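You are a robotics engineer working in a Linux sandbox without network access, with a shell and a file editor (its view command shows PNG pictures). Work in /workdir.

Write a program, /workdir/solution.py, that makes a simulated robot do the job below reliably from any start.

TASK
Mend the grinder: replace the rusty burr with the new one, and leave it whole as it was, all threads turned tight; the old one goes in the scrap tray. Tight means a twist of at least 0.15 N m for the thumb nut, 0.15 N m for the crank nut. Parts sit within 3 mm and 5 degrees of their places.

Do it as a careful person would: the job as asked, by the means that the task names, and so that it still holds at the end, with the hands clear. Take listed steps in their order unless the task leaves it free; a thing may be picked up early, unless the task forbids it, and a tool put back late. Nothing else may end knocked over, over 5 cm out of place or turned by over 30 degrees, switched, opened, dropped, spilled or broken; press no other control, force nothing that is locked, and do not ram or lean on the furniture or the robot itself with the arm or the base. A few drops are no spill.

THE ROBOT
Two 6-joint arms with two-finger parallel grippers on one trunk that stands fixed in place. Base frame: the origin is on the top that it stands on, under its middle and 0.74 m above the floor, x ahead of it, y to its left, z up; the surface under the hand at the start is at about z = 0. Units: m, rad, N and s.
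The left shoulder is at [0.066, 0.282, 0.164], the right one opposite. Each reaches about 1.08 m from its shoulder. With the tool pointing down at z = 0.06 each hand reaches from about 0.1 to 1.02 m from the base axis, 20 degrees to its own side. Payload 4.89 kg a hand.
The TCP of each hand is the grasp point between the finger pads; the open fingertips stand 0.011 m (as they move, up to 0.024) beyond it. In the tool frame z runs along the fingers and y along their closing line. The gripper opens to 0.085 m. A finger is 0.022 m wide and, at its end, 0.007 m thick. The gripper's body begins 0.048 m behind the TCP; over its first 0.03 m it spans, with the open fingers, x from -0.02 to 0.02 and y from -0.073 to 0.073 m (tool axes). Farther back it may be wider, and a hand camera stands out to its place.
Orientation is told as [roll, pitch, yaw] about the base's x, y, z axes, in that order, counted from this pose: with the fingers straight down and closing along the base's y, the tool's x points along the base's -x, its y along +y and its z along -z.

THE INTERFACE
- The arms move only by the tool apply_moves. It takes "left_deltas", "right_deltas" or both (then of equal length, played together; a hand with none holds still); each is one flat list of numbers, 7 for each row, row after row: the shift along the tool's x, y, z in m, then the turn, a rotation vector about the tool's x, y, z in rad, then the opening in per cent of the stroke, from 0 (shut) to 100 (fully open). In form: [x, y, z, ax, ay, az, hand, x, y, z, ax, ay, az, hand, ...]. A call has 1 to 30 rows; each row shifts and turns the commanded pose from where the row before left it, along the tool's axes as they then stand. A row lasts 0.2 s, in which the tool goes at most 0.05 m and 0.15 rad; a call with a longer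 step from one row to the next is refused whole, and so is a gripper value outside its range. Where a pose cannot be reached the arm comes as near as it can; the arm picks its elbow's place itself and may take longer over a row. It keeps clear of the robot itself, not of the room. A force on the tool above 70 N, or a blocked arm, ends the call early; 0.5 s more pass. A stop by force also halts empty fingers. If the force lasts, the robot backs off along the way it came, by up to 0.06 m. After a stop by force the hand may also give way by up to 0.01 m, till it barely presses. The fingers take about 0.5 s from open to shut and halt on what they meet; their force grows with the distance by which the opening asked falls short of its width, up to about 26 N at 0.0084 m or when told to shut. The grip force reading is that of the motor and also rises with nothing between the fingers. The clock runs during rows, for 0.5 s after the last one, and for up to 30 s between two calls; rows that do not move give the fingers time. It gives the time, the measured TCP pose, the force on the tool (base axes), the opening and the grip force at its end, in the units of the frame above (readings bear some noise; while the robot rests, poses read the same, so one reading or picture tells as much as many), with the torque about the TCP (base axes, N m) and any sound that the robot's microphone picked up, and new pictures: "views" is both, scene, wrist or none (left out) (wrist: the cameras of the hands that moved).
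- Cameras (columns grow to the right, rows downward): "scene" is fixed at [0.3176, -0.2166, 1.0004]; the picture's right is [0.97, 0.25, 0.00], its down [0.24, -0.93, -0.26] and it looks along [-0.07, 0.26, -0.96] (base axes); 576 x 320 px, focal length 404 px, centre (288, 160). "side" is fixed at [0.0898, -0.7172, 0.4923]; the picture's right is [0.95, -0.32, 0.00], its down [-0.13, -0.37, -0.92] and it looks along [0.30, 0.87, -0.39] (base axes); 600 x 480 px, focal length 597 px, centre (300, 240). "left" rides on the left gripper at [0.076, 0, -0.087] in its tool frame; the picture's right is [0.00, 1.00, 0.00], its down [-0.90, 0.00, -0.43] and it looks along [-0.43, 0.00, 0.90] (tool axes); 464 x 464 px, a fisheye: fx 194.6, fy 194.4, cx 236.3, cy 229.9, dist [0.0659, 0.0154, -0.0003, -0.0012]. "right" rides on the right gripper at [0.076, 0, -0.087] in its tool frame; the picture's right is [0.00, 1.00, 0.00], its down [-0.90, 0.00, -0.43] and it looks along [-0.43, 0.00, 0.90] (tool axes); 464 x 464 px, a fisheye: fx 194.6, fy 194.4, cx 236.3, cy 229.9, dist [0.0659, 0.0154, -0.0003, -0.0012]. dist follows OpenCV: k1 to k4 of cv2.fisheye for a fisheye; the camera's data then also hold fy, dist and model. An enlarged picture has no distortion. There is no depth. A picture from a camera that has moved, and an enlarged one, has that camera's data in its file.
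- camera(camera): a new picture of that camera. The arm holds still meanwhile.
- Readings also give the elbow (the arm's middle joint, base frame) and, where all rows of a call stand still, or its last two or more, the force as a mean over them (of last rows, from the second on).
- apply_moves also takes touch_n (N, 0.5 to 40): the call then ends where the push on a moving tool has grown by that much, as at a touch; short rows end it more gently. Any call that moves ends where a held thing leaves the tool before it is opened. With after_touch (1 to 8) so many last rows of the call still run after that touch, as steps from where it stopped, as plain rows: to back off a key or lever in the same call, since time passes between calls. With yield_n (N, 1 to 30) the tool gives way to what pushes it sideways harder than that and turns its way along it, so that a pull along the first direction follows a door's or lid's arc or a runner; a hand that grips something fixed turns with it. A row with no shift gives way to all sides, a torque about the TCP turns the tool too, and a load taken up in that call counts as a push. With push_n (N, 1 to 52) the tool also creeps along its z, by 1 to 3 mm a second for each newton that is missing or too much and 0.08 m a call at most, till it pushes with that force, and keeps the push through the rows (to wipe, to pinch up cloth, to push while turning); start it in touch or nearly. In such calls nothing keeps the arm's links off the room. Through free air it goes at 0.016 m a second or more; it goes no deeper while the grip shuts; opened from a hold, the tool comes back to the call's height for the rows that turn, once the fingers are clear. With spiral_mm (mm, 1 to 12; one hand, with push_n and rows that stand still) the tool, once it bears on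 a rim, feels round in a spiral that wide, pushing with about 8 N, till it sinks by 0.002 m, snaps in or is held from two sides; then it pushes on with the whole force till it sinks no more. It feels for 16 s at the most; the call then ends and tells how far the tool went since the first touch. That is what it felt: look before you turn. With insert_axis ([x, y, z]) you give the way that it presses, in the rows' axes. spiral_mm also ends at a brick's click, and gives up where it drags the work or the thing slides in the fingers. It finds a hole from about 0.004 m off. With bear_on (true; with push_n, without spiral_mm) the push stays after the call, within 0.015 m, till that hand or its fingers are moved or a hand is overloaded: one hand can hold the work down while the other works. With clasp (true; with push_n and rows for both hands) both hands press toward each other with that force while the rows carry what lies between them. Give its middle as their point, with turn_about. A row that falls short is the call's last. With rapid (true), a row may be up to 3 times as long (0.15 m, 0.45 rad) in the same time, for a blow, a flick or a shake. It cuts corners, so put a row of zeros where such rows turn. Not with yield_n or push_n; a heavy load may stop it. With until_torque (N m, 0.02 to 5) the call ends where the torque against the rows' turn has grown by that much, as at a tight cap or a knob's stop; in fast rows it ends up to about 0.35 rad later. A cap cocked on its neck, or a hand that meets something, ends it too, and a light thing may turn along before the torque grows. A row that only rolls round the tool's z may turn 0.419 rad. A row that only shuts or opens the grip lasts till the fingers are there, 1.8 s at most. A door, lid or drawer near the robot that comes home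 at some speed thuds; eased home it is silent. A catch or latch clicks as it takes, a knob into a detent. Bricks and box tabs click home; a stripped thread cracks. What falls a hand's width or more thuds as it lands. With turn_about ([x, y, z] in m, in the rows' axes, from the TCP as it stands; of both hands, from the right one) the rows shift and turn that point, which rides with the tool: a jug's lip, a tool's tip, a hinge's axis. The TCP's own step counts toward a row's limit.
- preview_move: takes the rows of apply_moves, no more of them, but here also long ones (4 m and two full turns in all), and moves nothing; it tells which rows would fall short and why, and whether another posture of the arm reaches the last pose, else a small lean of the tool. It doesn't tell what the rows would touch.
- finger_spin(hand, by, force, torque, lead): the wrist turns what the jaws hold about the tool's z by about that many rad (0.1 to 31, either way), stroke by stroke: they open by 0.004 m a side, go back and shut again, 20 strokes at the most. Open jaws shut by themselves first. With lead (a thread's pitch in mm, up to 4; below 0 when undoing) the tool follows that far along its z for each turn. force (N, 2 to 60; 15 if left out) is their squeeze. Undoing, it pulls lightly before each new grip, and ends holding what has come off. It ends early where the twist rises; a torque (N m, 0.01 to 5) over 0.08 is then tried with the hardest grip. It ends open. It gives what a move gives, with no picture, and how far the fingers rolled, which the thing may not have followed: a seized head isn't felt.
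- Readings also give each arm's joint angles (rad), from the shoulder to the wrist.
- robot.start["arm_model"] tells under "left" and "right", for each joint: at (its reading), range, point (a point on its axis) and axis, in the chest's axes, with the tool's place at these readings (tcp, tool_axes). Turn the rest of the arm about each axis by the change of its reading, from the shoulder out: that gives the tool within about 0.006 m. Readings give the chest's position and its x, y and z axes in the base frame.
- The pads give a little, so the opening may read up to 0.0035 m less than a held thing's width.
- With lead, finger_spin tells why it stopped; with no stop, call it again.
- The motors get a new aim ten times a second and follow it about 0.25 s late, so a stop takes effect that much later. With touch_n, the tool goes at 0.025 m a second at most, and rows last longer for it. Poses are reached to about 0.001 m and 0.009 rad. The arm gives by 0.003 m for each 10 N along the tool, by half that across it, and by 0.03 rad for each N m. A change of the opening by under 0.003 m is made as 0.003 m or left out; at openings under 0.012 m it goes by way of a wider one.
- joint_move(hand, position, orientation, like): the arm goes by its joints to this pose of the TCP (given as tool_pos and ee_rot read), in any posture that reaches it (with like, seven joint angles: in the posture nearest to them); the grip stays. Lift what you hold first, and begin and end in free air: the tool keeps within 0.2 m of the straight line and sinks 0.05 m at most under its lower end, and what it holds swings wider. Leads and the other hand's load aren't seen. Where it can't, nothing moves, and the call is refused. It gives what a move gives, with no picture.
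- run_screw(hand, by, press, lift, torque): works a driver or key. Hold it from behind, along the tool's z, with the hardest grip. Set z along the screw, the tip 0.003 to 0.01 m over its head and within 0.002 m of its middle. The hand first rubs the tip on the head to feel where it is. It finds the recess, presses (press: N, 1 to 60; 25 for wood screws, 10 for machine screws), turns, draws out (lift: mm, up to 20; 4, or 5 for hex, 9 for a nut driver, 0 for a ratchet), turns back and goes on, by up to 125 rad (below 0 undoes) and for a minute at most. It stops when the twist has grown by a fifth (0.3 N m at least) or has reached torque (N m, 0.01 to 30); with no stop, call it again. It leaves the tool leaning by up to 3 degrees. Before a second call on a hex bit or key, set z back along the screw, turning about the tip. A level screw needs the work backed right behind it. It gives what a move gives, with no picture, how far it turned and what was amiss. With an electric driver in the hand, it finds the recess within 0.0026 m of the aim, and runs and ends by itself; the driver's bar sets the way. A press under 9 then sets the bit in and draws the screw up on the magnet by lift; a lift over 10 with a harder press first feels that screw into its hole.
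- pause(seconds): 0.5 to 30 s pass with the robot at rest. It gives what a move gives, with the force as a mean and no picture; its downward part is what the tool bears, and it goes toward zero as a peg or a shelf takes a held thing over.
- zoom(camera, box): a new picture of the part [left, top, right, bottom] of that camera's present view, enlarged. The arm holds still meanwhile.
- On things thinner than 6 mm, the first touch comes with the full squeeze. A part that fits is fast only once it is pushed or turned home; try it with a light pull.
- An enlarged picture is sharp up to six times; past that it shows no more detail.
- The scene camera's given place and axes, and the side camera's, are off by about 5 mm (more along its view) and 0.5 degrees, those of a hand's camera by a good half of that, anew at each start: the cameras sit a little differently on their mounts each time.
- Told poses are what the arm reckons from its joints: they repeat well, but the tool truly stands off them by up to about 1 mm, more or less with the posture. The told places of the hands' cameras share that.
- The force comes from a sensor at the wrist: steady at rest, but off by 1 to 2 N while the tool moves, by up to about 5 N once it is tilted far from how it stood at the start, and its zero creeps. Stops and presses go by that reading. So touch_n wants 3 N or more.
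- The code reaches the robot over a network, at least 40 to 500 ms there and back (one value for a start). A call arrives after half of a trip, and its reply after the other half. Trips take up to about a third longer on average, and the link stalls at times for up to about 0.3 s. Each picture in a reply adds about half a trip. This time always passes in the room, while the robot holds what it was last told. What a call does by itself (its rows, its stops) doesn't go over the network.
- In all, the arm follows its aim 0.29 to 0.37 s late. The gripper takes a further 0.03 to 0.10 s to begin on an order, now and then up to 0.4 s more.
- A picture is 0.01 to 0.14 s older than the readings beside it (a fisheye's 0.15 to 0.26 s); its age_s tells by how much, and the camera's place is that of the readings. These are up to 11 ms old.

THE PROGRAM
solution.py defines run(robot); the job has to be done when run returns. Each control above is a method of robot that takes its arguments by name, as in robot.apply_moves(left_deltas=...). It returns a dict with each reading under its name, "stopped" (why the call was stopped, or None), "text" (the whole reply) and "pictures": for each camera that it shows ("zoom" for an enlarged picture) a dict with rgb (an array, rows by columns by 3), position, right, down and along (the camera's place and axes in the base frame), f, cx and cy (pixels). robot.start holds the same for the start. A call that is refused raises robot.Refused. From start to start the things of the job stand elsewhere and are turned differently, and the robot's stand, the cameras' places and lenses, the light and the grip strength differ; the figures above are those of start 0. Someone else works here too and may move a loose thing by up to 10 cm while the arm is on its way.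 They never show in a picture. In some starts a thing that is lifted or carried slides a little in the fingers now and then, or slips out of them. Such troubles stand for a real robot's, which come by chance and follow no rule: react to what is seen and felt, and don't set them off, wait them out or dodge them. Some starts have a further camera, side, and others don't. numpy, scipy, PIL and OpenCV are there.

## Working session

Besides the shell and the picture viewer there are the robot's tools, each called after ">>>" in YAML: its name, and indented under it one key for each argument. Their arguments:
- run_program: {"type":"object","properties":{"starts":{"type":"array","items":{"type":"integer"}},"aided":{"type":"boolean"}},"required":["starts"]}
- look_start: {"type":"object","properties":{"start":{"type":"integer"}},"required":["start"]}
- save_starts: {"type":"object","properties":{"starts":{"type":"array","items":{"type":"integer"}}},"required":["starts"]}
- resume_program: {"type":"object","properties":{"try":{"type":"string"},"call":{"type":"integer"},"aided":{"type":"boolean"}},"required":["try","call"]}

Start 0 reads:
clock: 0.0
left_tool_pos: [0.4719, 0.3026, 0.3922]
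left_ee_rot: [-0.002, -0.002, -0.002]
left_wrist_force: [0.1, 0.1, -0.1]
left_torque: [-0.01, 0.01, 0.0]
left_opening: 0.0852
left_finger_force: 0.0
left_joint angles: [-0.042, -0.194, 0.0, 1.628, 1.435, 1.569, -0.042]
left_elbow: [-0.021, 0.41, 0.5811]
right_tool_pos: [0.5604, -0.029, 0.3725]
right_ee_rot: [0.0, 0.0, 0.0]
right_wrist_force: [-0.2, -0.1, 0.0]
right_torque: [0.01, -0.03, 0.0]
right_opening: 0.0852
right_finger_force: 0.0
right_joint angles: [0.45, 0.314, 0.0, 1.138, 1.452, 1.571, 0.45]
right_elbow: [0.1751, -0.3561, 0.5682]
chest position: [-0.0001, -0.0002, 0.1642]
chest axes: [[1.0, -0.0002, 0.0], [0.0002, 1.0, 0.0], [0.0, 0.0, 1.0]]
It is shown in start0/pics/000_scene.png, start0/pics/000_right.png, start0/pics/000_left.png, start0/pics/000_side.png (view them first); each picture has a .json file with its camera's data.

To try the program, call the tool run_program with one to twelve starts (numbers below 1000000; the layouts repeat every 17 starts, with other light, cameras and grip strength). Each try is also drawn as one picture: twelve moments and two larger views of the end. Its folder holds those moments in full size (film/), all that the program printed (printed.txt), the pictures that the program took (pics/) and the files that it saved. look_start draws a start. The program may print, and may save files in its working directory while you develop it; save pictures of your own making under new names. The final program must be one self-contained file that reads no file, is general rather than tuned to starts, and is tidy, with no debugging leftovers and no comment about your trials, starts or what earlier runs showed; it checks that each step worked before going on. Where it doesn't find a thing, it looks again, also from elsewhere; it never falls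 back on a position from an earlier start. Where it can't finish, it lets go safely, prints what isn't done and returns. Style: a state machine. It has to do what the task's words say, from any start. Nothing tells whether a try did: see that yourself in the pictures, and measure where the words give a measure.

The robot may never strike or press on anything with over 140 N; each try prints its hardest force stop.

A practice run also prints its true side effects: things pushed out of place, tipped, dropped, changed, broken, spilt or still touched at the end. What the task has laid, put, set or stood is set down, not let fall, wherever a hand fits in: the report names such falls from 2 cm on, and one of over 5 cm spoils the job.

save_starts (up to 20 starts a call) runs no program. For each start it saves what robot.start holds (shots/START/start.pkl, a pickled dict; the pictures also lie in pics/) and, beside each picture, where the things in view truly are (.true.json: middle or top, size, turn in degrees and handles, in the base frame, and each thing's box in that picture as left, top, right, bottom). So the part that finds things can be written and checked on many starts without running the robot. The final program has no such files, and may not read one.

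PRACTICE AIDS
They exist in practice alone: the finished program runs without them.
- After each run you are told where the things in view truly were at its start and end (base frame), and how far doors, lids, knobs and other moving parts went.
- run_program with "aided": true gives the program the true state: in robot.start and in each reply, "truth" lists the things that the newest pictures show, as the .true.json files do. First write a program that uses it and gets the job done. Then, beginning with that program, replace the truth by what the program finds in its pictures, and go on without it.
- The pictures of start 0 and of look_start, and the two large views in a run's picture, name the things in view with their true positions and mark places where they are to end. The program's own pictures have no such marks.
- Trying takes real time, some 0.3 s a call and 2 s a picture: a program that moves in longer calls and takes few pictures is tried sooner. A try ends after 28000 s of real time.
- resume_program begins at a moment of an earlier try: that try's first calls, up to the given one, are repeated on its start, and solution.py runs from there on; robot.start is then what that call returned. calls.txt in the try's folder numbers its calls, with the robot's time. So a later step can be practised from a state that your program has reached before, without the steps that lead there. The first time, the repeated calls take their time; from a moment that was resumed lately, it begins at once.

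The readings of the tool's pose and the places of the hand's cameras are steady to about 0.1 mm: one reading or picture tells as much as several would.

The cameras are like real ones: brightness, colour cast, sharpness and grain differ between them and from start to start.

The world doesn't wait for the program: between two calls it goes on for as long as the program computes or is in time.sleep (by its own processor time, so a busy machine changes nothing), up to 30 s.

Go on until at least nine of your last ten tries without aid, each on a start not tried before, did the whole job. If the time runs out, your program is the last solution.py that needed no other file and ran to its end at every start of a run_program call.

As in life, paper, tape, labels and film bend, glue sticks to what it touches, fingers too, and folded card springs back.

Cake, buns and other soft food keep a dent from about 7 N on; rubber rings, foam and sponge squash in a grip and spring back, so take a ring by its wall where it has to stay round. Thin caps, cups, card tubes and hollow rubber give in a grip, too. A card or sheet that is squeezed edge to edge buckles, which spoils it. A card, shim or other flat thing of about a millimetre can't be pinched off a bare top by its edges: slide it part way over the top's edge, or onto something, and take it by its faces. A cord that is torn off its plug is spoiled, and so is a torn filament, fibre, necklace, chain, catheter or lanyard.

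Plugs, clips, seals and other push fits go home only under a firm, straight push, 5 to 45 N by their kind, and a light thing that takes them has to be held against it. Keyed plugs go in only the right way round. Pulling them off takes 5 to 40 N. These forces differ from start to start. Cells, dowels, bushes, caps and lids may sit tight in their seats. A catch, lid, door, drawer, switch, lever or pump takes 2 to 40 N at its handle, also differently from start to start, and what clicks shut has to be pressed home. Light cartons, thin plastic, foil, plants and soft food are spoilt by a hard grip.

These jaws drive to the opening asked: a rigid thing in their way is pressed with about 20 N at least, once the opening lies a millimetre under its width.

```bash
cd /workdir; ls -laR . | head -50; for f in start0/pics/*.json; do echo $f; cat $f; echo; done; nproc; free -g; python3 -V; pip list 2>/dev/null
```

```text
.:
total 16
drwxr-xr-x  4 agent agent 4096 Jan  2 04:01 .
drwxr-xr-x 22 root  root  4096 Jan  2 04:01 ..
drwxr-xr-x  2 agent agent 4096 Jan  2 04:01 pics
drwxr-xr-x  3 agent agent 4096 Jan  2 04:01 start0

./pics:
total 8
drwxr-xr-x 2 agent agent 4096 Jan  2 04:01 .
drwxr-xr-x 4 agent agent 4096 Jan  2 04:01 ..

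./start0:
total 12
drwxr-xr-x 3 agent agent 4096 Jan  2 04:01 .
drwxr-xr-x 4 agent agent 4096 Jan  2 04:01 ..
drwxr-xr-x 2 agent agent 4096 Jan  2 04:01 pics

./start0/pics:
total 1344
drwxr-xr-x 2 agent agent   4096 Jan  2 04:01 .
drwxr-xr-x 3 agent agent   4096 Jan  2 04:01 ..
-rw-r--r-- 1 agent agent    270 Jan  1  1970 000_left.json
-rw-r--r-- 1 agent agent 341835 Jan  1  1970 000_left.png
-rw-r--r-- 1 agent agent    273 Jan  1  1970 000_right.json
-rw-r--r-- 1 agent agent 287685 Jan  1  1970 000_right.png
-rw-r--r-- 1 agent agent    197 Jan  1  1970 000_scene.json
-rw-r--r-- 1 agent agent 265117 Jan  1  1970 000_scene.png
-rw-r--r-- 1 agent agent    198 Jan  1  1970 000_side.json
-rw-r--r-- 1 agent agent 448708 Jan  1  1970 000_side.png
start0/pics/000_left.json
{"position": [0.3956, 0.3011, 0.4783], "right": [0.0005, 1.0, 0.0002], "down": [0.9027, -0.0005, 0.4303], "along": [0.4304, -0.0, -0.9027], "f": 194.6, "cx": 236.3, "cy": 229.9, "fy": 194.4, "dist": [0.0659, 0.0154, -0.0003, -0.0012], "model": "fisheye", "age_s": 0.202}
start0/pics/000_right.json
{"position": [0.4839, -0.0295, 0.4583], "right": [-0.0005, 1.0, 0.0021], "down": [0.9028, -0.0005, 0.4301], "along": [0.4301, 0.0022, -0.9028], "f": 194.6, "cx": 236.3, "cy": 229.9, "fy": 194.4, "dist": [0.0659, 0.0154, -0.0003, -0.0012], "model": "fisheye", "age_s": 0.23}
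start0/pics/000_scene.json
{"position": [0.3176, -0.2166, 1.0004], "right": [0.9672, 0.2538, 0.0], "down": [0.2448, -0.9329, -0.2641], "along": [-0.067, 0.2554, -0.9645], "f": 403.5, "cx": 288.0, "cy": 160.0, "age_s": 0.014}
start0/pics/000_side.json
{"position": [0.0898, -0.7172, 0.4923], "right": [0.947, -0.3212, 0.0], "down": [-0.1262, -0.3722, -0.9195], "along": [0.2953, 0.8708, -0.3931], "f": 596.9, "cx": 300.0, "cy": 240.0, "age_s": 0.039}
2
               total        used        free      shared  buff/cache   available
Mem:               3           0           3           0           0           3
Swap:              0           0           0
Python 3.13.15
```

View /workdir/start0/pics/000_scene.png

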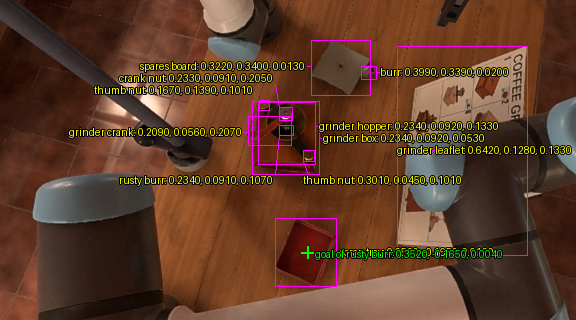

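View /workdir/start0/pics/000_right.png

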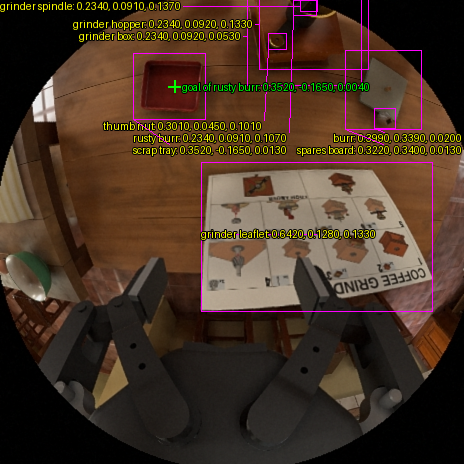

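View /workdir/start0/pics/000_left.png

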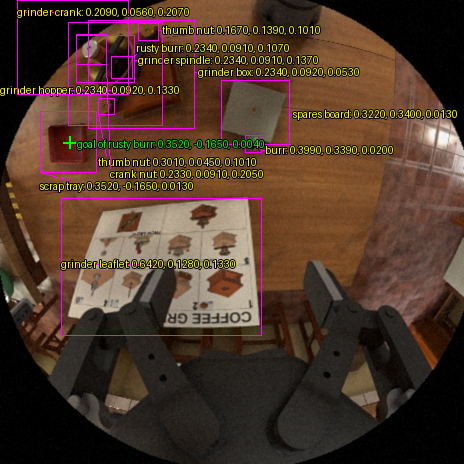

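View /workdir/start0/pics/000_side.png

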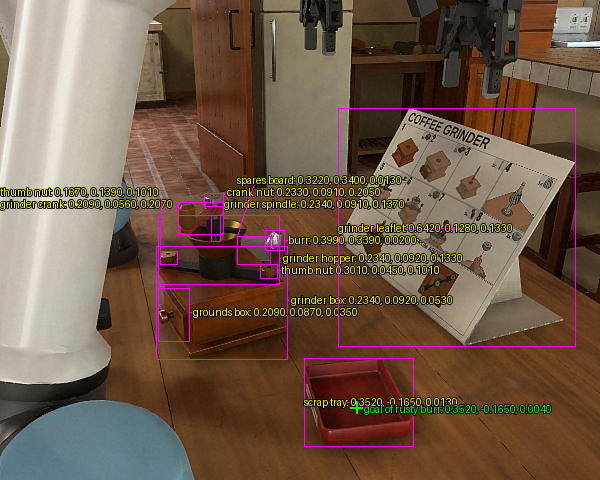

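>>> save_starts:
  starts: [0,1,2,3,4,5,6,7,8,9,10,11,12,13,14,15,16]

```text
shots/0: start.pkl, pics/000_scene.true.json, pics/000_right.true.json, pics/000_left.true.json, pics/000_side.true.json
shots/1: start.pkl, pics/000_scene.true.json, pics/000_right.true.json, pics/000_left.true.json, pics/000_side.true.json
shots/2: start.pkl, pics/000_scene.true.json, pics/000_right.true.json, pics/000_left.true.json, pics/000_side.true.json
shots/3: start.pkl, pics/000_scene.true.json, pics/000_right.true.json, pics/000_left.true.json, pics/000_side.true.json
shots/4: start.pkl, pics/000_scene.true.json, pics/000_right.true.json, pics/000_left.true.json, pics/000_side.true.json
shots/5: start.pkl, pics/000_scene.true.json, pics/000_right.true.json, pics/000_left.true.json, pics/000_side.true.json
shots/6: start.pkl, pics/000_scene.true.json, pics/000_right.true.json, pics/000_left.true.json, pics/000_side.true.json
shots/7: start.pkl, pics/000_scene.true.json, pics/000_right.true.json, pics/000_left.true.json, pics/000_side.true.json
shots/8: start.pkl, pics/000_scene.true.json, pics/000_right.true.json, pics/000_left.true.json, pics/000_side.true.json
shots/9: start.pkl, pics/000_scene.true.json, pics/000_right.true.json, pics/000_left.true.json, pics/000_side.true.json
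shots/10: start.pkl, pics/000_scene.true.json, pics/000_right.true.json, pics/000_left.true.json, pics/000_side.true.json
shots/11: start.pkl, pics/000_scene.true.json, pics/000_right.true.json, pics/000_left.true.json, pics/000_side.true.json
shots/12: start.pkl, pics/000_scene.true.json, pics/000_right.true.json, pics/000_left.true.json, pics/000_side.true.json
shots/13: start.pkl, pics/000_scene.true.json, pics/000_right.true.json, pics/000_left.true.json, pics/000_side.true.json
shots/14: start.pkl, pics/000_scene.true.json, pics/000_right.true.json, pics/000_left.true.json, pics/000_side.true.json
shots/15: start.pkl, pics/000_scene.true.json, pics/000_right.true.json, pics/000_left.true.json, pics/000_side.true.json
shots/16: start.pkl, pics/000_scene.true.json, pics/000_right.true.json, pics/000_left.true.json, pics/000_side.true.json
```

```bash
cd /workdir; ls -R shots | head -40; cat shots/0/pics/*scene*.true.json; python3 -c "
import numpy, scipy, cv2, PIL; print(numpy.__version__, scipy.__version__, cv2.__version__, PIL.__version__)
import matplotlib; print(matplotlib.__version__)"
```

```text
shots:
0
1
10
11
12
13
14
15
16
2
3
4
5
6
7
8
9

shots/0:
pics
start.pkl

shots/0/pics:
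000_left.json
000_left.png
000_left.true.json
000_right.json
000_right.png
000_right.true.json
000_scene.json
000_scene.png
000_scene.true.json
000_side.json
000_side.png
000_side.true.json

shots/1:
pics
start.pkl
{"time_s": 0.0, "things": [{"name": "grinder box", "centre": [0.234, 0.092, 0.053], "size": [0.156, 0.156, 0.106], "yaw": -80.0, "tilt": 0, "foot_top_z": [0.0, 0.106], "box": [252, 101, 319, 174]}, {"name": "grounds box", "centre": [0.209, 0.087, 0.035], "size": [0.096, 0.141, 0.042], "yaw": -80.0, "tilt": 0, "foot_top_z": [0.014, 0.056]}, {"name": "grinder spindle", "centre": [0.234, 0.091, 0.137], "size": [0.021, 0.021, 0.144], "yaw": -125.0, "tilt": 0, "foot_top_z": [0.065, 0.209]}, {"name": "burr", "centre": [0.399, 0.339, 0.02], "size": [0.036, 0.036, 0.03], "yaw": -50.0, "tilt": 21, "foot_top_z": [-0.003, 0.043], "box": [361, 66, 376, 79]}, {"name": "grinder hopper", "centre": [0.234, 0.092, 0.133], "size": [0.188, 0.092, 0.09], "yaw": -35.0, "tilt": 0, "foot_top_z": [0.088, 0.178], "box": [258, 102, 315, 164]}, {"name": "grinder crank", "centre": [0.209, 0.056, 0.207], "size": [0.108, 0.024, 0.043], "yaw": -125.0, "tilt": 0, "foot_top_z": [0.185, 0.229], "box": [248, 116, 291, 145]}, {"name": "thumb nut", "centre": [0.167, 0.139, 0.101], "size": [0.025, 0.025, 0.014], "yaw": -80.0, "tilt": 0, "foot_top_z": [0.094, 0.108], "box": [259, 100, 269, 110]}, {"name": "thumb nut", "centre": [0.301, 0.045, 0.101], "size": [0.025, 0.025, 0.014], "yaw": -80.0, "tilt": 0, "foot_top_z": [0.094, 0.108], "box": [303, 150, 314, 161]}, {"name": "crank nut", "centre": [0.233, 0.091, 0.205], "size": [0.027, 0.027, 0.014], "yaw": -125.0, "tilt": 0, "foot_top_z": [0.197, 0.212], "box": [279, 107, 292, 120]}, {"name": "rusty burr", "centre": [0.234, 0.091, 0.107], "size": [0.036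, 0.036, 0.03], "yaw": -125.0, "tilt": 0, "foot_top_z": [0.092, 0.122], "box": [279, 125, 293, 135]}, {"name": "grinder scrap", "top": [0.352, -0.165, 0.004], "size": [0.124, 0.104], "yaw": -99.0}, {"name": "grinder leaflet", "centre": [0.642, 0.128, 0.133], "size": [0.42, 0.193, 0.265], "yaw": -86.0, "tilt": 0, "foot_top_z": [0.0, 0.265], "box": [397, 46, 527, 255]}, {"name": "spares board", "centre": [0.322, 0.34, 0.013], "size": [0.12, 0.12, 0.026], "yaw": -105.0, "tilt": 0, "foot_top_z": [0.0, 0.026], "box": [311, 40, 370, 95]}, {"name": "scrap tray", "centre": [0.352, -0.165, 0.013], "size": [0.13, 0.11, 0.025], "yaw": -99.0, "tilt": 0, "foot_top_z": [0.0, 0.025], "box": [275, 218, 336, 286]}]}2.3.5 1.16.1 4.12.0 12.3.0Traceback (most recent call last):
  File "<string>", line 3, in <module>
    import matplotlib; print(matplotlib.__version__)
    ^^^^^^^^^^^^^^^^^
ModuleNotFoundError: No module named 'matplotlib'
```

```bash
cd /workdir; cat > show_truth.py <<'E'
import json,glob,pickle,sys
for s in range(17):
    T={}
    for f in sorted(glob.glob(f'shots/{s}/pics/*.true.json')):
        for t in json.load(open(f))['things']:
            k=t['name']+str(t.get('centre',t.get('top')))
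            T[k]=t
    d=pickle.load(open(f'shots/{s}/start.pkl','rb'))
    print('==',s,list(d['pictures']),d['left_tool_pos'],d['right_tool_pos'], d['pictures']['scene']['position'])
    for k,t in sorted(T.items()):
        print('   ',t['name'].ljust(16),t.get('centre',t.get('top')),t['size'],t.get('yaw'),t.get('tilt'),t.get('foot_top_z'))
E
python3 show_truth.py
```

```text
== 0 ['scene', 'right', 'left', 'side'] [0.4719, 0.3026, 0.3922] [0.5604, -0.029, 0.3725] [ 0.3176 -0.2166  1.0004]
    burr             [0.399, 0.339, 0.02] [0.036, 0.036, 0.03] -50.0 21 [-0.003, 0.043]
    crank nut        [0.233, 0.091, 0.205] [0.027, 0.027, 0.014] -125.0 0 [0.197, 0.212]
    grinder box      [0.234, 0.092, 0.053] [0.156, 0.156, 0.106] -80.0 0 [0.0, 0.106]
    grinder crank    [0.209, 0.056, 0.207] [0.108, 0.024, 0.043] -125.0 0 [0.185, 0.229]
    grinder hopper   [0.234, 0.092, 0.133] [0.188, 0.092, 0.09] -35.0 0 [0.088, 0.178]
    grinder leaflet  [0.642, 0.128, 0.133] [0.42, 0.193, 0.265] -86.0 0 [0.0, 0.265]
    grinder scrap    [0.352, -0.165, 0.004] [0.124, 0.104] -99.0 None None
    grinder spindle  [0.234, 0.091, 0.137] [0.021, 0.021, 0.144] -125.0 0 [0.065, 0.209]
    grounds box      [0.209, 0.087, 0.035] [0.096, 0.141, 0.042] -80.0 0 [0.014, 0.056]
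    rusty burr       [0.234, 0.091, 0.107] [0.036, 0.036, 0.03] -125.0 0 [0.092, 0.122]
    scrap tray       [0.352, -0.165, 0.013] [0.13, 0.11, 0.025] -99.0 0 [0.0, 0.025]
    spares board     [0.322, 0.34, 0.013] [0.12, 0.12, 0.026] -105.0 0 [0.0, 0.026]
    thumb nut        [0.167, 0.139, 0.101] [0.025, 0.025, 0.014] -80.0 0 [0.094, 0.108]
    thumb nut        [0.301, 0.045, 0.101] [0.025, 0.025, 0.014] -80.0 0 [0.094, 0.108]
== 1 ['scene', 'right', 'left', 'side'] [0.3646, 0.1331, 0.4609] [0.5195, -0.211, 0.3962] [ 0.7185 -0.0453  1.3346]
    burr             [0.283, 0.326, 0.025] [0.036, 0.036, 0.03] 9.0 0 [0.01, 0.04]
    crank nut        [0.256, 0.024, 0.205] [0.027, 0.027, 0.014] -177.0 0 [0.197, 0.212]
    grinder box      [0.257, 0.024, 0.053] [0.156, 0.156, 0.106] -132.0 0 [0.0, 0.106]
    grinder crank    [0.214, 0.022, 0.207] [0.108, 0.024, 0.043] -177.0 0 [0.185, 0.229]
    grinder hopper   [0.257, 0.024, 0.133] [0.188, 0.092, 0.09] -87.0 0 [0.088, 0.178]
    grinder leaflet  [0.563, 0.094, 0.133] [0.42, 0.193, 0.265] -103.0 0 [0.0, 0.265]
    grinder scrap    [0.268, -0.205, 0.004] [0.124, 0.104] -122.0 None None
    grinder spindle  [0.256, 0.024, 0.137] [0.021, 0.021, 0.144] -177.0 0 [0.065, 0.209]
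    grounds box      [0.238, 0.041, 0.035] [0.096, 0.141, 0.042] -132.0 0 [0.014, 0.056]
    rusty burr       [0.256, 0.024, 0.107] [0.036, 0.036, 0.03] -177.0 0 [0.092, 0.122]
    thumb nut        [0.253, 0.106, 0.101] [0.025, 0.025, 0.014] -132.0 0 [0.094, 0.108]
    thumb nut        [0.261, -0.058, 0.101] [0.025, 0.025, 0.014] -132.0 0 [0.094, 0.108]
== 2 ['scene', 'right', 'left', 'side'] [0.4865, 0.2795, 0.4114] [0.3669, -0.1266, 0.4646] [0.0375 0.7262 0.6365]
    burr             [0.287, 0.335, 0.022] [0.036, 0.036, 0.03] 2.0 28 [-0.002, 0.045]
    crank nut        [0.389, 0.056, 0.205] [0.027, 0.027, 0.014] 172.0 0 [0.197, 0.212]
    grinder box      [0.39, 0.055, 0.053] [0.156, 0.156, 0.106] -143.0 0 [0.0, 0.106]
    grinder crank    [0.347, 0.061, 0.207] [0.108, 0.024, 0.043] 172.0 0 [0.185, 0.229]
    grinder hopper   [0.39, 0.055, 0.133] [0.188, 0.092, 0.09] -98.0 0 [0.088, 0.178]
    grinder leaflet  [0.636, 0.08, 0.133] [0.42, 0.193, 0.265] -87.0 0 [0.0, 0.265]
    grinder scrap    [0.372, -0.158, 0.004] [0.124, 0.104] -89.0 None None
    grinder spindle  [0.389, 0.055, 0.137] [0.021, 0.021, 0.144] 172.0 0 [0.065, 0.209]
    grounds box      [0.375, 0.075, 0.035] [0.096, 0.141, 0.042] -143.0 0 [0.014, 0.056]
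    rusty burr       [0.39, 0.055, 0.107] [0.036, 0.036, 0.03] 172.0 0 [0.092, 0.122]
    spares board     [0.363, 0.333, 0.013] [0.12, 0.12, 0.026] -70.0 0 [0.0, 0.026]
    thumb nut        [0.379, -0.026, 0.101] [0.025, 0.025, 0.014] -143.0 0 [0.094, 0.108]
    thumb nut        [0.401, 0.137, 0.101] [0.025, 0.025, 0.014] -143.0 0 [0.094, 0.108]
== 3 ['scene', 'right', 'left', 'side'] [0.3707, 0.1135, 0.4587] [0.4415, -0.3463, 0.4545] [-0.2219  0.3113  0.9184]
    burr             [0.351, 0.301, 0.025] [0.036, 0.036, 0.03] -140.0 0 [0.01, 0.04]
    crank nut        [0.254, -0.022, 0.205] [0.027, 0.027, 0.014] -107.0 0 [0.197, 0.212]
    grinder box      [0.254, -0.021, 0.053] [0.156, 0.156, 0.106] -62.0 0 [0.0, 0.106]
    grinder crank    [0.242, -0.062, 0.207] [0.108, 0.024, 0.043] -107.0 0 [0.185, 0.229]
    grinder hopper   [0.254, -0.021, 0.133] [0.188, 0.092, 0.09] -17.0 0 [0.088, 0.178]
    grinder scrap    [0.374, -0.305, 0.004] [0.124, 0.104] -104.0 None None
    grinder spindle  [0.254, -0.021, 0.137] [0.021, 0.021, 0.144] -107.0 0 [0.065, 0.209]
    grounds box      [0.232, -0.033, 0.035] [0.096, 0.141, 0.042] -62.0 0 [0.014, 0.056]
    rusty burr       [0.254, -0.021, 0.107] [0.036, 0.036, 0.03] -107.0 0 [0.092, 0.122]
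    thumb nut        [0.175, 0.002, 0.101] [0.025, 0.025, 0.014] -62.0 0 [0.094, 0.108]
    thumb nut        [0.333, -0.044, 0.101] [0.025, 0.025, 0.014] -62.0 0 [0.094, 0.108]
== 4 ['scene', 'right', 'left', 'side'] [0.4212, 0.2182, 0.4515] [0.4531, -0.141, 0.4339] [ 0.1375 -0.3521  1.0504]
    burr             [0.238, 0.278, 0.021] [0.036, 0.036, 0.03] -86.0 23 [-0.002, 0.044]
    crank nut        [0.176, 0.061, 0.205] [0.027, 0.027, 0.014] -138.0 0 [0.197, 0.212]
    grinder box      [0.176, 0.062, 0.053] [0.156, 0.156, 0.106] -93.0 0 [0.0, 0.106]
    grinder crank    [0.145, 0.033, 0.207] [0.108, 0.024, 0.043] -138.0 0 [0.185, 0.229]
    grinder hopper   [0.176, 0.062, 0.133] [0.188, 0.092, 0.09] -48.0 0 [0.088, 0.178]
    grinder leaflet  [0.556, 0.034, 0.133] [0.42, 0.193, 0.265] -101.0 0 [0.0, 0.265]
    grinder scrap    [0.305, -0.27, 0.004] [0.124, 0.104] -113.0 None None
    grinder spindle  [0.176, 0.062, 0.137] [0.021, 0.021, 0.144] -138.0 0 [0.065, 0.209]
    grounds box      [0.152, 0.063, 0.035] [0.096, 0.141, 0.042] -93.0 0 [0.014, 0.056]
    rusty burr       [0.176, 0.062, 0.107] [0.036, 0.036, 0.03] -138.0 0 [0.092, 0.122]
    thumb nut        [0.122, 0.123, 0.101] [0.025, 0.025, 0.014] -93.0 0 [0.094, 0.108]
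    thumb nut        [0.231, 0.001, 0.101] [0.025, 0.025, 0.014] -93.0 0 [0.094, 0.108]
== 5 ['scene', 'right', 'left', 'side'] [0.4492, 0.3362, 0.4409] [0.469, -0.0729, 0.4596] [0.1164 0.3317 1.0308]
    burr             [0.371, 0.411, 0.025] [0.036, 0.036, 0.03] -9.0 3 [0.009, 0.041]
    crank nut        [0.384, 0.147, 0.205] [0.027, 0.027, 0.014] -96.0 0 [0.197, 0.212]
    grinder box      [0.384, 0.148, 0.053] [0.156, 0.156, 0.106] -51.0 0 [0.0, 0.106]
    grinder crank    [0.379, 0.105, 0.207] [0.108, 0.024, 0.043] -96.0 0 [0.185, 0.229]
    grinder hopper   [0.384, 0.148, 0.133] [0.188, 0.092, 0.09] -6.0 0 [0.088, 0.178]
    grinder scrap    [0.322, -0.121, 0.004] [0.124, 0.104] -82.0 None None
    grinder spindle  [0.384, 0.148, 0.137] [0.021, 0.021, 0.144] -96.0 0 [0.065, 0.209]
    grounds box      [0.364, 0.133, 0.035] [0.096, 0.141, 0.042] -51.0 0 [0.014, 0.056]
    rusty burr       [0.384, 0.148, 0.107] [0.036, 0.036, 0.03] -96.0 0 [0.092, 0.122]
    thumb nut        [0.302, 0.157, 0.101] [0.025, 0.025, 0.014] -51.0 0 [0.094, 0.108]
    thumb nut        [0.465, 0.139, 0.101] [0.025, 0.025, 0.014] -51.0 0 [0.094, 0.108]
== 6 ['scene', 'right', 'left', 'side'] [0.4985, 0.2582, 0.4222] [0.3765, -0.0947, 0.4669] [-0.0056 -0.4174  0.8278]
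    burr             [0.401, 0.374, 0.025] [0.036, 0.036, 0.03] 39.0 0 [0.01, 0.04]
    crank nut        [0.354, 0.062, 0.205] [0.027, 0.027, 0.014] -164.0 0 [0.197, 0.212]
    grinder box      [0.354, 0.062, 0.053] [0.156, 0.156, 0.106] -119.0 0 [0.0, 0.106]
    grinder crank    [0.313, 0.05, 0.207] [0.108, 0.024, 0.043] -164.0 0 [0.185, 0.229]
    grinder hopper   [0.354, 0.062, 0.133] [0.188, 0.092, 0.09] -74.0 0 [0.088, 0.178]
    grinder leaflet  [0.616, 0.09, 0.133] [0.42, 0.193, 0.265] -86.0 0 [0.0, 0.265]
    grinder scrap    [0.331, -0.153, 0.004] [0.124, 0.104] -89.0 None None
    grinder spindle  [0.354, 0.062, 0.137] [0.021, 0.021, 0.144] -164.0 0 [0.065, 0.209]
    grounds box      [0.333, 0.074, 0.035] [0.096, 0.141, 0.042] -119.0 0 [0.014, 0.056]
    rusty burr       [0.354, 0.062, 0.107] [0.036, 0.036, 0.03] -164.0 0 [0.092, 0.122]
    thumb nut        [0.332, 0.141, 0.101] [0.025, 0.025, 0.014] -119.0 0 [0.094, 0.108]
    thumb nut        [0.377, -0.016, 0.101] [0.025, 0.025, 0.014] -119.0 0 [0.094, 0.108]
== 7 ['scene', 'right', 'left', 'side'] [0.5136, 0.2262, 0.4107] [0.454, -0.1404, 0.4016] [1.0919 0.1065 1.0942]
    burr             [0.36, 0.276, 0.025] [0.036, 0.036, 0.03] -43.0 0 [0.01, 0.04]
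    crank nut        [0.302, 0.062, 0.205] [0.027, 0.027, 0.014] -118.0 0 [0.197, 0.212]
    grinder box      [0.302, 0.062, 0.053] [0.156, 0.156, 0.106] -73.0 0 [0.0, 0.106]
    grinder crank    [0.282, 0.024, 0.207] [0.108, 0.024, 0.043] -118.0 0 [0.185, 0.229]
    grinder hopper   [0.302, 0.062, 0.133] [0.188, 0.092, 0.09] -28.0 0 [0.088, 0.178]
    grinder leaflet  [0.664, -0.014, 0.133] [0.42, 0.193, 0.265] -77.0 0 [0.0, 0.265]
    grinder scrap    [0.394, -0.224, 0.004] [0.124, 0.104] -70.0 None None
    grinder spindle  [0.302, 0.062, 0.137] [0.021, 0.021, 0.144] -118.0 0 [0.065, 0.209]
    grounds box      [0.279, 0.055, 0.035] [0.096, 0.141, 0.042] -73.0 0 [0.014, 0.056]
    rusty burr       [0.302, 0.062, 0.107] [0.036, 0.036, 0.03] -118.0 0 [0.092, 0.122]
    scrap tray       [0.394, -0.224, 0.013] [0.13, 0.11, 0.025] -70.0 0 [0.0, 0.025]
    thumb nut        [0.23, 0.1, 0.101] [0.025, 0.025, 0.014] -73.0 0 [0.094, 0.108]
    thumb nut        [0.375, 0.024, 0.101] [0.025, 0.025, 0.014] -73.0 0 [0.094, 0.108]
== 8 ['scene', 'right', 'left', 'side'] [0.4609, 0.3197, 0.4634] [0.4549, -0.1345, 0.4085] [-0.1096  0.3552  1.4075]
    burr             [0.199, 0.29, 0.022] [0.036, 0.036, 0.03] 173.0 28 [-0.003, 0.047]
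    crank nut        [0.212, 0.058, 0.205] [0.027, 0.027, 0.014] -67.0 0 [0.197, 0.212]
    grinder box      [0.211, 0.058, 0.053] [0.156, 0.156, 0.106] -22.0 0 [0.0, 0.106]
    grinder crank    [0.228, 0.019, 0.207] [0.108, 0.024, 0.043] -67.0 0 [0.185, 0.229]
    grinder hopper   [0.211, 0.058, 0.133] [0.188, 0.092, 0.09] 23.0 0 [0.088, 0.178]
    grinder leaflet  [0.555, 0.003, 0.133] [0.42, 0.193, 0.265] -101.0 0 [0.0, 0.265]
    grinder scrap    [0.264, -0.161, 0.004] [0.124, 0.104] -122.0 None None
    grinder spindle  [0.211, 0.058, 0.137] [0.021, 0.021, 0.144] -67.0 0 [0.065, 0.209]
    grounds box      [0.202, 0.035, 0.035] [0.096, 0.141, 0.042] -22.0 0 [0.014, 0.056]
    rusty burr       [0.211, 0.058, 0.107] [0.036, 0.036, 0.03] -67.0 0 [0.092, 0.122]
    scrap tray       [0.264, -0.161, 0.013] [0.13, 0.11, 0.025] -122.0 0 [0.0, 0.025]
    thumb nut        [0.136, 0.027, 0.101] [0.025, 0.025, 0.014] -22.0 0 [0.094, 0.108]
    thumb nut        [0.287, 0.09, 0.101] [0.025, 0.025, 0.014] -22.0 0 [0.094, 0.108]
== 9 ['scene', 'right', 'left', 'side'] [0.5281, 0.5445, 0.3879] [0.4747, 0.0224, 0.4124] [-0.1044  0.0074  0.834 ]
    burr             [0.22, 0.387, 0.025] [0.036, 0.036, 0.03] -164.0 0 [0.01, 0.04]
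    crank nut        [0.157, 0.126, 0.205] [0.027, 0.027, 0.014] -112.0 0 [0.197, 0.212]
    grinder box      [0.158, 0.127, 0.053] [0.156, 0.156, 0.106] -67.0 0 [0.0, 0.106]
    grinder crank    [0.142, 0.087, 0.207] [0.108, 0.024, 0.043] -112.0 0 [0.185, 0.229]
    grinder hopper   [0.158, 0.127, 0.133] [0.188, 0.092, 0.09] -22.0 0 [0.088, 0.178]
    grinder leaflet  [0.579, 0.155, 0.133] [0.42, 0.193, 0.265] -85.0 0 [0.0, 0.265]
    grinder scrap    [0.304, -0.077, 0.004] [0.124, 0.104] -100.0 None None
    grinder spindle  [0.158, 0.127, 0.137] [0.021, 0.021, 0.144] -112.0 0 [0.065, 0.209]
    grounds box      [0.135, 0.117, 0.035] [0.096, 0.141, 0.042] -67.0 0 [0.014, 0.056]
    rusty burr       [0.158, 0.127, 0.107] [0.036, 0.036, 0.03] -112.0 0 [0.092, 0.122]
    thumb nut        [0.082, 0.158, 0.101] [0.025, 0.025, 0.014] -67.0 0 [0.094, 0.108]
    thumb nut        [0.234, 0.096, 0.101] [0.025, 0.025, 0.014] -67.0 0 [0.094, 0.108]
== 10 ['scene', 'right', 'left', 'side'] [0.4365, 0.1873, 0.4652] [0.433, -0.1935, 0.4651] [-0.0259  0.1666  1.0244]
    burr             [0.368, 0.309, 0.025] [0.036, 0.036, 0.03] -80.0 0 [0.01, 0.04]
    crank nut        [0.329, 0.037, 0.205] [0.027, 0.027, 0.014] -136.0 0 [0.197, 0.212]
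    grinder box      [0.329, 0.037, 0.053] [0.156, 0.156, 0.106] -91.0 0 [0.0, 0.106]
    grinder crank    [0.298, 0.008, 0.207] [0.108, 0.024, 0.043] -136.0 0 [0.185, 0.229]
    grinder hopper   [0.329, 0.037, 0.133] [0.188, 0.092, 0.09] -46.0 0 [0.088, 0.178]
    grinder leaflet  [0.621, 0.107, 0.133] [0.42, 0.193, 0.265] -95.0 0 [0.0, 0.265]
    grinder scrap    [0.392, -0.194, 0.004] [0.124, 0.104] -92.0 None None
    grinder spindle  [0.329, 0.037, 0.137] [0.021, 0.021, 0.144] -136.0 0 [0.065, 0.209]
    grounds box      [0.304, 0.038, 0.035] [0.096, 0.141, 0.042] -91.0 0 [0.014, 0.056]
    rusty burr       [0.329, 0.037, 0.107] [0.036, 0.036, 0.03] -136.0 0 [0.092, 0.122]
    thumb nut        [0.273, 0.097, 0.101] [0.025, 0.025, 0.014] -91.0 0 [0.094, 0.108]
    thumb nut        [0.386, -0.022, 0.101] [0.025, 0.025, 0.014] -91.0 0 [0.094, 0.108]
== 11 ['scene', 'right', 'left', 'side'] [0.4469, 0.3392, 0.4133] [0.4603, -0.1171, 0.389] [ 0.9782 -0.1173  1.1533]
    burr             [0.212, 0.3, 0.025] [0.036, 0.036, 0.03] -43.0 0 [0.01, 0.04]
    crank nut        [0.199, 0.055, 0.205] [0.027, 0.027, 0.014] 160.0 0 [0.197, 0.212]
    grinder box      [0.199, 0.055, 0.053] [0.156, 0.156, 0.106] -155.0 0 [0.0, 0.106]
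    grinder crank    [0.159, 0.07, 0.207] [0.108, 0.024, 0.043] 160.0 0 [0.185, 0.229]
    grinder hopper   [0.199, 0.055, 0.133] [0.188, 0.092, 0.09] -110.0 0 [0.088, 0.178]
    grinder leaflet  [0.538, 0.061, 0.133] [0.42, 0.193, 0.265] -82.0 0 [0.0, 0.265]
    grinder scrap    [0.243, -0.175, 0.004] [0.124, 0.104] -52.0 None None
    grinder spindle  [0.199, 0.055, 0.137] [0.021, 0.021, 0.144] 160.0 0 [0.065, 0.209]
    grounds box      [0.189, 0.078, 0.035] [0.096, 0.141, 0.042] -155.0 0 [0.014, 0.056]
    rusty burr       [0.199, 0.055, 0.107] [0.036, 0.036, 0.03] 160.0 0 [0.092, 0.122]
    scrap tray       [0.243, -0.175, 0.013] [0.13, 0.11, 0.025] -52.0 0 [0.0, 0.025]
    thumb nut        [0.172, -0.022, 0.101] [0.025, 0.025, 0.014] -155.0 0 [0.094, 0.108]
    thumb nut        [0.227, 0.132, 0.101] [0.025, 0.025, 0.014] -155.0 0 [0.094, 0.108]
== 12 ['scene', 'right', 'left', 'side'] [0.3781, 0.4663, 0.4291] [0.4742, -0.0154, 0.4332] [-0.0584  0.4813  1.3603]
    burr             [0.381, 0.359, 0.025] [0.036, 0.036, 0.03] -91.0 0 [0.01, 0.04]
    crank nut        [0.21, 0.129, 0.205] [0.027, 0.027, 0.014] -118.0 0 [0.197, 0.212]
    grinder box      [0.211, 0.129, 0.053] [0.156, 0.156, 0.106] -73.0 0 [0.0, 0.106]
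    grinder crank    [0.19, 0.091, 0.207] [0.108, 0.024, 0.043] -118.0 0 [0.185, 0.229]
    grinder hopper   [0.211, 0.129, 0.133] [0.188, 0.092, 0.09] -28.0 0 [0.088, 0.178]
    grinder leaflet  [0.624, 0.127, 0.133] [0.42, 0.193, 0.265] -96.0 0 [0.0, 0.265]
    grinder scrap    [0.333, -0.091, 0.004] [0.124, 0.104] -104.0 None None
    grinder spindle  [0.21, 0.129, 0.137] [0.021, 0.021, 0.144] -118.0 0 [0.065, 0.209]
    grounds box      [0.187, 0.122, 0.035] [0.096, 0.141, 0.042] -73.0 0 [0.014, 0.056]
    rusty burr       [0.211, 0.129, 0.107] [0.036, 0.036, 0.03] -118.0 0 [0.092, 0.122]
    spares board     [0.351, 0.359, 0.013] [0.12, 0.12, 0.026] -80.0 0 [0.0, 0.026]
    thumb nut        [0.138, 0.168, 0.101] [0.025, 0.025, 0.014] -73.0 0 [0.094, 0.108]
    thumb nut        [0.283, 0.091, 0.101] [0.025, 0.025, 0.014] -73.0 0 [0.094, 0.108]
== 13 ['scene', 'right', 'left', 'side'] [0.4346, 0.1909, 0.4581] [0.4454, -0.163, 0.4335] [ 0.1241 -0.2684  0.9814]
    burr             [0.406, 0.187, 0.025] [0.036, 0.036, 0.03] 60.0 0 [0.01, 0.04]
    crank nut        [0.373, 0.021, 0.205] [0.027, 0.027, 0.014] 165.0 0 [0.197, 0.212]
    grinder box      [0.373, 0.021, 0.053] [0.156, 0.156, 0.106] -150.0 0 [0.0, 0.106]
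    grinder crank    [0.332, 0.032, 0.207] [0.108, 0.024, 0.043] 165.0 0 [0.185, 0.229]
    grinder hopper   [0.373, 0.021, 0.133] [0.188, 0.092, 0.09] -105.0 0 [0.088, 0.178]
    grinder leaflet  [0.689, -0.016, 0.133] [0.42, 0.193, 0.265] -100.0 0 [0.0, 0.265]
    grinder scrap    [0.337, -0.209, 0.004] [0.124, 0.104] -108.0 None None
    grinder spindle  [0.373, 0.021, 0.137] [0.021, 0.021, 0.144] 165.0 0 [0.065, 0.209]
    grounds box      [0.361, 0.042, 0.035] [0.096, 0.141, 0.042] -150.0 0 [0.014, 0.056]
    rusty burr       [0.373, 0.021, 0.107] [0.036, 0.036, 0.03] 165.0 0 [0.092, 0.122]
    scrap tray       [0.337, -0.209, 0.013] [0.13, 0.11, 0.025] -108.0 0 [0.0, 0.025]
    thumb nut        [0.352, -0.058, 0.101] [0.025, 0.025, 0.014] -150.0 0 [0.094, 0.108]
    thumb nut        [0.395, 0.1, 0.101] [0.025, 0.025, 0.014] -150.0 0 [0.094, 0.108]
== 14 ['scene', 'right', 'left', 'side'] [0.4475, 0.1575, 0.4299] [0.5809, -0.2419, 0.3739] [ 0.552  -0.1007  1.0513]
    burr             [0.408, 0.289, 0.021] [0.036, 0.036, 0.03] 18.0 26 [-0.003, 0.045]
    crank nut        [0.194, 0.007, 0.205] [0.027, 0.027, 0.014] -132.0 0 [0.197, 0.212]
    grinder box      [0.195, 0.008, 0.053] [0.156, 0.156, 0.106] -87.0 0 [0.0, 0.106]
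    grinder crank    [0.166, -0.024, 0.207] [0.108, 0.024, 0.043] -132.0 0 [0.185, 0.229]
    grinder hopper   [0.195, 0.008, 0.133] [0.188, 0.092, 0.09] -42.0 0 [0.088, 0.178]
    grinder leaflet  [0.624, -0.047, 0.133] [0.42, 0.193, 0.265] -111.0 0 [0.0, 0.265]
    grinder scrap    [0.372, -0.228, 0.004] [0.124, 0.104] -98.0 None None
    grinder spindle  [0.195, 0.008, 0.137] [0.021, 0.021, 0.144] -132.0 0 [0.065, 0.209]
    rusty burr       [0.195, 0.008, 0.107] [0.036, 0.036, 0.03] -132.0 0 [0.092, 0.122]
    scrap tray       [0.372, -0.228, 0.013] [0.13, 0.11, 0.025] -98.0 0 [0.0, 0.025]
    thumb nut        [0.134, 0.063, 0.101] [0.025, 0.025, 0.014] -87.0 0 [0.094, 0.108]
    thumb nut        [0.256, -0.047, 0.101] [0.025, 0.025, 0.014] -87.0 0 [0.094, 0.108]
== 15 ['scene', 'right', 'left', 'side'] [0.4836, 0.2842, 0.4586] [0.4652, -0.0944, 0.3735] [0.8495 0.1072 0.917 ]
    burr             [0.31, 0.359, 0.025] [0.036, 0.036, 0.03] 137.0 0 [0.01, 0.04]
    crank nut        [0.349, 0.107, 0.205] [0.027, 0.027, 0.014] -118.0 0 [0.197, 0.212]
    grinder box      [0.349, 0.108, 0.053] [0.156, 0.156, 0.106] -73.0 0 [0.0, 0.106]
    grinder crank    [0.329, 0.07, 0.207] [0.108, 0.024, 0.043] -118.0 0 [0.185, 0.229]
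    grinder hopper   [0.349, 0.108, 0.133] [0.188, 0.092, 0.09] -28.0 0 [0.088, 0.178]
    grinder leaflet  [0.662, 0.032, 0.133] [0.42, 0.193, 0.265] -71.0 0 [0.0, 0.265]
    grinder scrap    [0.371, -0.191, 0.004] [0.124, 0.104] -58.0 None None
    grinder spindle  [0.349, 0.108, 0.137] [0.021, 0.021, 0.144] -118.0 0 [0.065, 0.209]
    grounds box      [0.326, 0.1, 0.035] [0.096, 0.141, 0.042] -73.0 0 [0.014, 0.056]
    rusty burr       [0.349, 0.108, 0.107] [0.036, 0.036, 0.03] -118.0 0 [0.092, 0.122]
    scrap tray       [0.371, -0.191, 0.013] [0.13, 0.11, 0.025] -58.0 0 [0.0, 0.025]
    thumb nut        [0.277, 0.146, 0.101] [0.025, 0.025, 0.014] -73.0 0 [0.094, 0.108]
    thumb nut        [0.422, 0.07, 0.101] [0.025, 0.025, 0.014] -73.0 0 [0.094, 0.108]
== 16 ['scene', 'right', 'left', 'side'] [0.5495, 0.4007, 0.3961] [0.4743, -0.0216, 0.39] [ 1.1144 -0.0366  1.1226]
    burr             [0.356, 0.402, 0.025] [0.036, 0.036, 0.03] -124.0 0 [0.01, 0.04]
    crank nut        [0.37, 0.124, 0.205] [0.027, 0.027, 0.014] -121.0 0 [0.197, 0.212]
    grinder box      [0.37, 0.125, 0.053] [0.156, 0.156, 0.106] -76.0 0 [0.0, 0.106]
    grinder crank    [0.348, 0.088, 0.207] [0.108, 0.024, 0.043] -121.0 0 [0.185, 0.229]
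    grinder hopper   [0.37, 0.125, 0.133] [0.188, 0.092, 0.09] -31.0 0 [0.088, 0.178]
    grinder leaflet  [0.661, 0.183, 0.133] [0.42, 0.193, 0.265] -79.0 0 [0.0, 0.265]
    grinder scrap    [0.343, -0.148, 0.004] [0.124, 0.104] -127.0 None None
    grinder spindle  [0.37, 0.124, 0.137] [0.021, 0.021, 0.144] -121.0 0 [0.065, 0.209]
    grounds box      [0.346, 0.118, 0.035] [0.096, 0.141, 0.042] -76.0 0 [0.014, 0.056]
    rusty burr       [0.37, 0.124, 0.107] [0.036, 0.036, 0.03] -121.0 0 [0.092, 0.122]
    scrap tray       [0.343, -0.148, 0.013] [0.13, 0.11, 0.025] -127.0 0 [0.0, 0.025]
    spares board     [0.37, 0.44, 0.013] [0.12, 0.12, 0.026] -90.0 0 [0.0, 0.026]
    thumb nut        [0.3, 0.167, 0.101] [0.025, 0.025, 0.014] -76.0 0 [0.094, 0.108]
    thumb nut        [0.441, 0.082, 0.101] [0.025, 0.025, 0.014] -76.0 0 [0.094, 0.108]
```

```bash
cd /workdir; python3 -c "
import pickle
d=pickle.load(open('shots/0/start.pkl','rb'))
for k,v in d.items():
    if k=='pictures':
        for c,p in v.items(): print(c,{a:(b if a!='rgb' else b.shape) for a,b in p.items()})
    else: print(k,':',v)
"
```

```text
stopped : None
text : clock: 0.0
left_tool_pos: [0.4719, 0.3026, 0.3922]
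left_ee_rot: [-0.002, -0.002, -0.002]
left_wrist_force: [0.1, 0.1, -0.1]
left_torque: [-0.01, 0.01, 0.0]
left_opening: 0.0852
left_finger_force: 0.0
left_joint angles: [-0.042, -0.194, 0.0, 1.628, 1.435, 1.569, -0.042]
left_elbow: [-0.021, 0.41, 0.5811]
right_tool_pos: [0.5604, -0.029, 0.3725]
right_ee_rot: [0.0, 0.0, 0.0]
right_wrist_force: [-0.2, -0.1, 0.0]
right_torque: [0.01, -0.03, 0.0]
right_opening: 0.0852
right_finger_force: 0.0
right_joint angles: [0.45, 0.314, 0.0, 1.138, 1.452, 1.571, 0.45]
right_elbow: [0.1751, -0.3561, 0.5682]
chest position: [-0.0001, -0.0002, 0.1642]
chest axes: [[1.0, -0.0002, 0.0], [0.0002, 1.0, 0.0], [0.0, 0.0, 1.0]]
clock : 0.0
left_tool_pos : [0.4719, 0.3026, 0.3922]
left_ee_rot : [-0.002, -0.002, -0.002]
left_wrist_force : [0.1, 0.1, -0.1]
left_torque : [-0.01, 0.01, 0.0]
left_opening : 0.0852
left_finger_force : 0.0
left_joint angles : [-0.042, -0.194, 0.0, 1.628, 1.435, 1.569, -0.042]
left_elbow : [-0.021, 0.41, 0.5811]
right_tool_pos : [0.5604, -0.029, 0.3725]
right_ee_rot : [0.0, 0.0, 0.0]
right_wrist_force : [-0.2, -0.1, 0.0]
right_torque : [0.01, -0.03, 0.0]
right_opening : 0.0852
right_finger_force : 0.0
right_joint angles : [0.45, 0.314, 0.0, 1.138, 1.452, 1.571, 0.45]
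right_elbow : [0.1751, -0.3561, 0.5682]
chest position : [-0.0001, -0.0002, 0.1642]
chest axes : [[1.0, -0.0002, 0.0], [0.0002, 1.0, 0.0], [0.0, 0.0, 1.0]]
scene {'position': array([ 0.3176, -0.2166,  1.0004]), 'right': array([0.9672, 0.2538, 0.    ]), 'down': array([ 0.2448, -0.9329, -0.2641]), 'along': array([-0.067 ,  0.2554, -0.9645]), 'f': 403.5, 'cx': 288.0, 'cy': 160.0, 'age_s': 0.014, 'rgb': (320, 576, 3)}
right {'position': array([ 0.4839, -0.0295,  0.4583]), 'right': array([-5.0e-04,  1.0e+00,  2.1e-03]), 'down': array([ 9.028e-01, -5.000e-04,  4.301e-01]), 'along': array([ 0.4301,  0.0022, -0.9028]), 'f': 194.6, 'cx': 236.3, 'cy': 229.9, 'fy': 194.4, 'dist': array([ 0.0659,  0.0154, -0.0003, -0.0012]), 'model': 'fisheye', 'age_s': 0.23, 'rgb': (464, 464, 3)}
left {'position': array([0.3956, 0.3011, 0.4783]), 'right': array([5.e-04, 1.e+00, 2.e-04]), 'down': array([ 9.027e-01, -5.000e-04,  4.303e-01]), 'along': array([ 0.4304, -0.    , -0.9027]), 'f': 194.6, 'cx': 236.3, 'cy': 229.9, 'fy': 194.4, 'dist': array([ 0.0659,  0.0154, -0.0003, -0.0012]), 'model': 'fisheye', 'age_s': 0.202, 'rgb': (464, 464, 3)}
side {'position': array([ 0.0898, -0.7172,  0.4923]), 'right': array([ 0.947 , -0.3212,  0.    ]), 'down': array([-0.1262, -0.3722, -0.9195]), 'along': array([ 0.2953,  0.8708, -0.3931]), 'f': 596.9, 'cx': 300.0, 'cy': 240.0, 'age_s': 0.039, 'rgb': (480, 600, 3)}
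arm_model : {'left': {'at': [-0.04136, -0.19391, 0.00017, 1.62839, 1.43518, 1.56957, -0.04224], 'range': [[-2.96706, 2.96706], [-1.65806, 1.95477], [0.0, 0.0], [0.03491, 2.86234], [-1.15192, 4.76475], [-2.96706, 2.96706], [-3.05433, 3.05433]], 'point': [[0.06, 0.42, 0.0], [0.0657, 0.2821, 0.0], [0.0657, 0.2821, 0.0], [-0.0216, 0.4096, 0.4171], [0.3665, 0.4257, 0.4704], [0.3717, 0.2988, 0.4704], [0.4717, 0.3028, 0.3705]], 'axis': [[0.0, 0.0, -1.0], [-0.0413, 0.9991, 0.0], [0.0, 0.0, 0.0], [-0.0413, 0.9991, 0.0], [0.0413, -0.9991, 0.0], [0.9991, 0.0413, 0.0009], [-0.001, 0.0011, 1.0]], 'slides': [False, False, False, False, False, False, False], 'tcp': [0.4719, 0.3026, 0.2284], 'tool_axes': [[-1.0, 0.001, -0.001], [0.001, 1.0, -0.0011], [0.001, -0.0011, -1.0]]}, 'right': {'at': [0.45082, 0.31451, 0.0, 1.13761, 1.45299, 1.5708, 0.45064], 'range': [[-2.96706, 2.96706], [-1.65806, 1.95477], [0.0, 0.0], [0.03491, 2.86234], [-1.15192, 4.76475], [-2.96706, 2.96706], [-3.05433, 3.05433]], 'point': [[0.06, -0.42, 0.0], [-0.0001, -0.2958, 0.0], [-0.0001, -0.2958, 0.0], [0.1753, -0.3564, 0.4042], [0.5257, -0.1868, 0.4506], [0.4703, -0.0725, 0.4506], [0.5604, -0.0289, 0.3507]], 'axis': [[0.0, 0.0, 1.0], [-0.4357, 0.9001, 0.0], [0.0, 0.0, 0.0], [-0.4357, 0.9001, 0.0], [0.4357, -0.9001, 0.0], [-0.9001, -0.4357, -0.0008], [0.0008, 0.0003, -1.0]], 'slides': [False, False, False, False, False, False, False], 'tcp': [0.5605, -0.0288, 0.2086], 'tool_axes': [[-1.0, -0.0001, -0.0008], [-0.0001, 1.0, 0.0003], [0.0008, 0.0003, -1.0]]}}
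```

```bash
cd /workdir; mkdir -p tmp; python3 -c "
import pickle,numpy as np
from PIL import Image, ImageDraw
ims=[]
W=Image.new('RGB',(576*3,320*6))
for s in range(17):
    d=pickle.load(open(f'shots/{s}/start.pkl','rb'))
    im=Image.fromarray(d['pictures']['scene']['rgb']); print(im.size, d['pictures']['scene']['f'], d['pictures']['left']['rgb'].shape, d['pictures']['left']['f'])
    ImageDraw.Draw(im).text((5,5),str(s),fill='yellow')
    W.paste(im,((s%3)*576,(s//3)*320))
W.save('tmp/scenes.png')
d=pickle.load(open(f'shots/0/start.pkl','rb'))
Image.fromarray(d['pictures']['side']['rgb']).resize((1500,1200),Image.BICUBIC).save('tmp/side0.png')
"
```

```text
(576, 320) 403.5 (464, 464, 3) 194.6
(576, 320) 439.6 (464, 464, 3) 194.6
(576, 320) 384.4 (464, 464, 3) 194.6
(576, 320) 402.0 (464, 464, 3) 194.6
(576, 320) 354.0 (464, 464, 3) 194.6
(576, 320) 343.8 (464, 464, 3) 194.6
(576, 320) 386.3 (464, 464, 3) 194.6
(576, 320) 439.6 (464, 464, 3) 194.6
(576, 320) 439.6 (464, 464, 3) 194.6
(576, 320) 258.7 (464, 464, 3) 194.6
(576, 320) 356.1 (464, 464, 3) 194.6
(576, 320) 439.6 (464, 464, 3) 194.6
(576, 320) 439.6 (464, 464, 3) 194.6
(576, 320) 340.0 (464, 464, 3) 194.6
(576, 320) 324.0 (464, 464, 3) 194.6
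(576, 320) 371.6 (464, 464, 3) 194.6
(576, 320) 439.6 (464, 464, 3) 194.6
```

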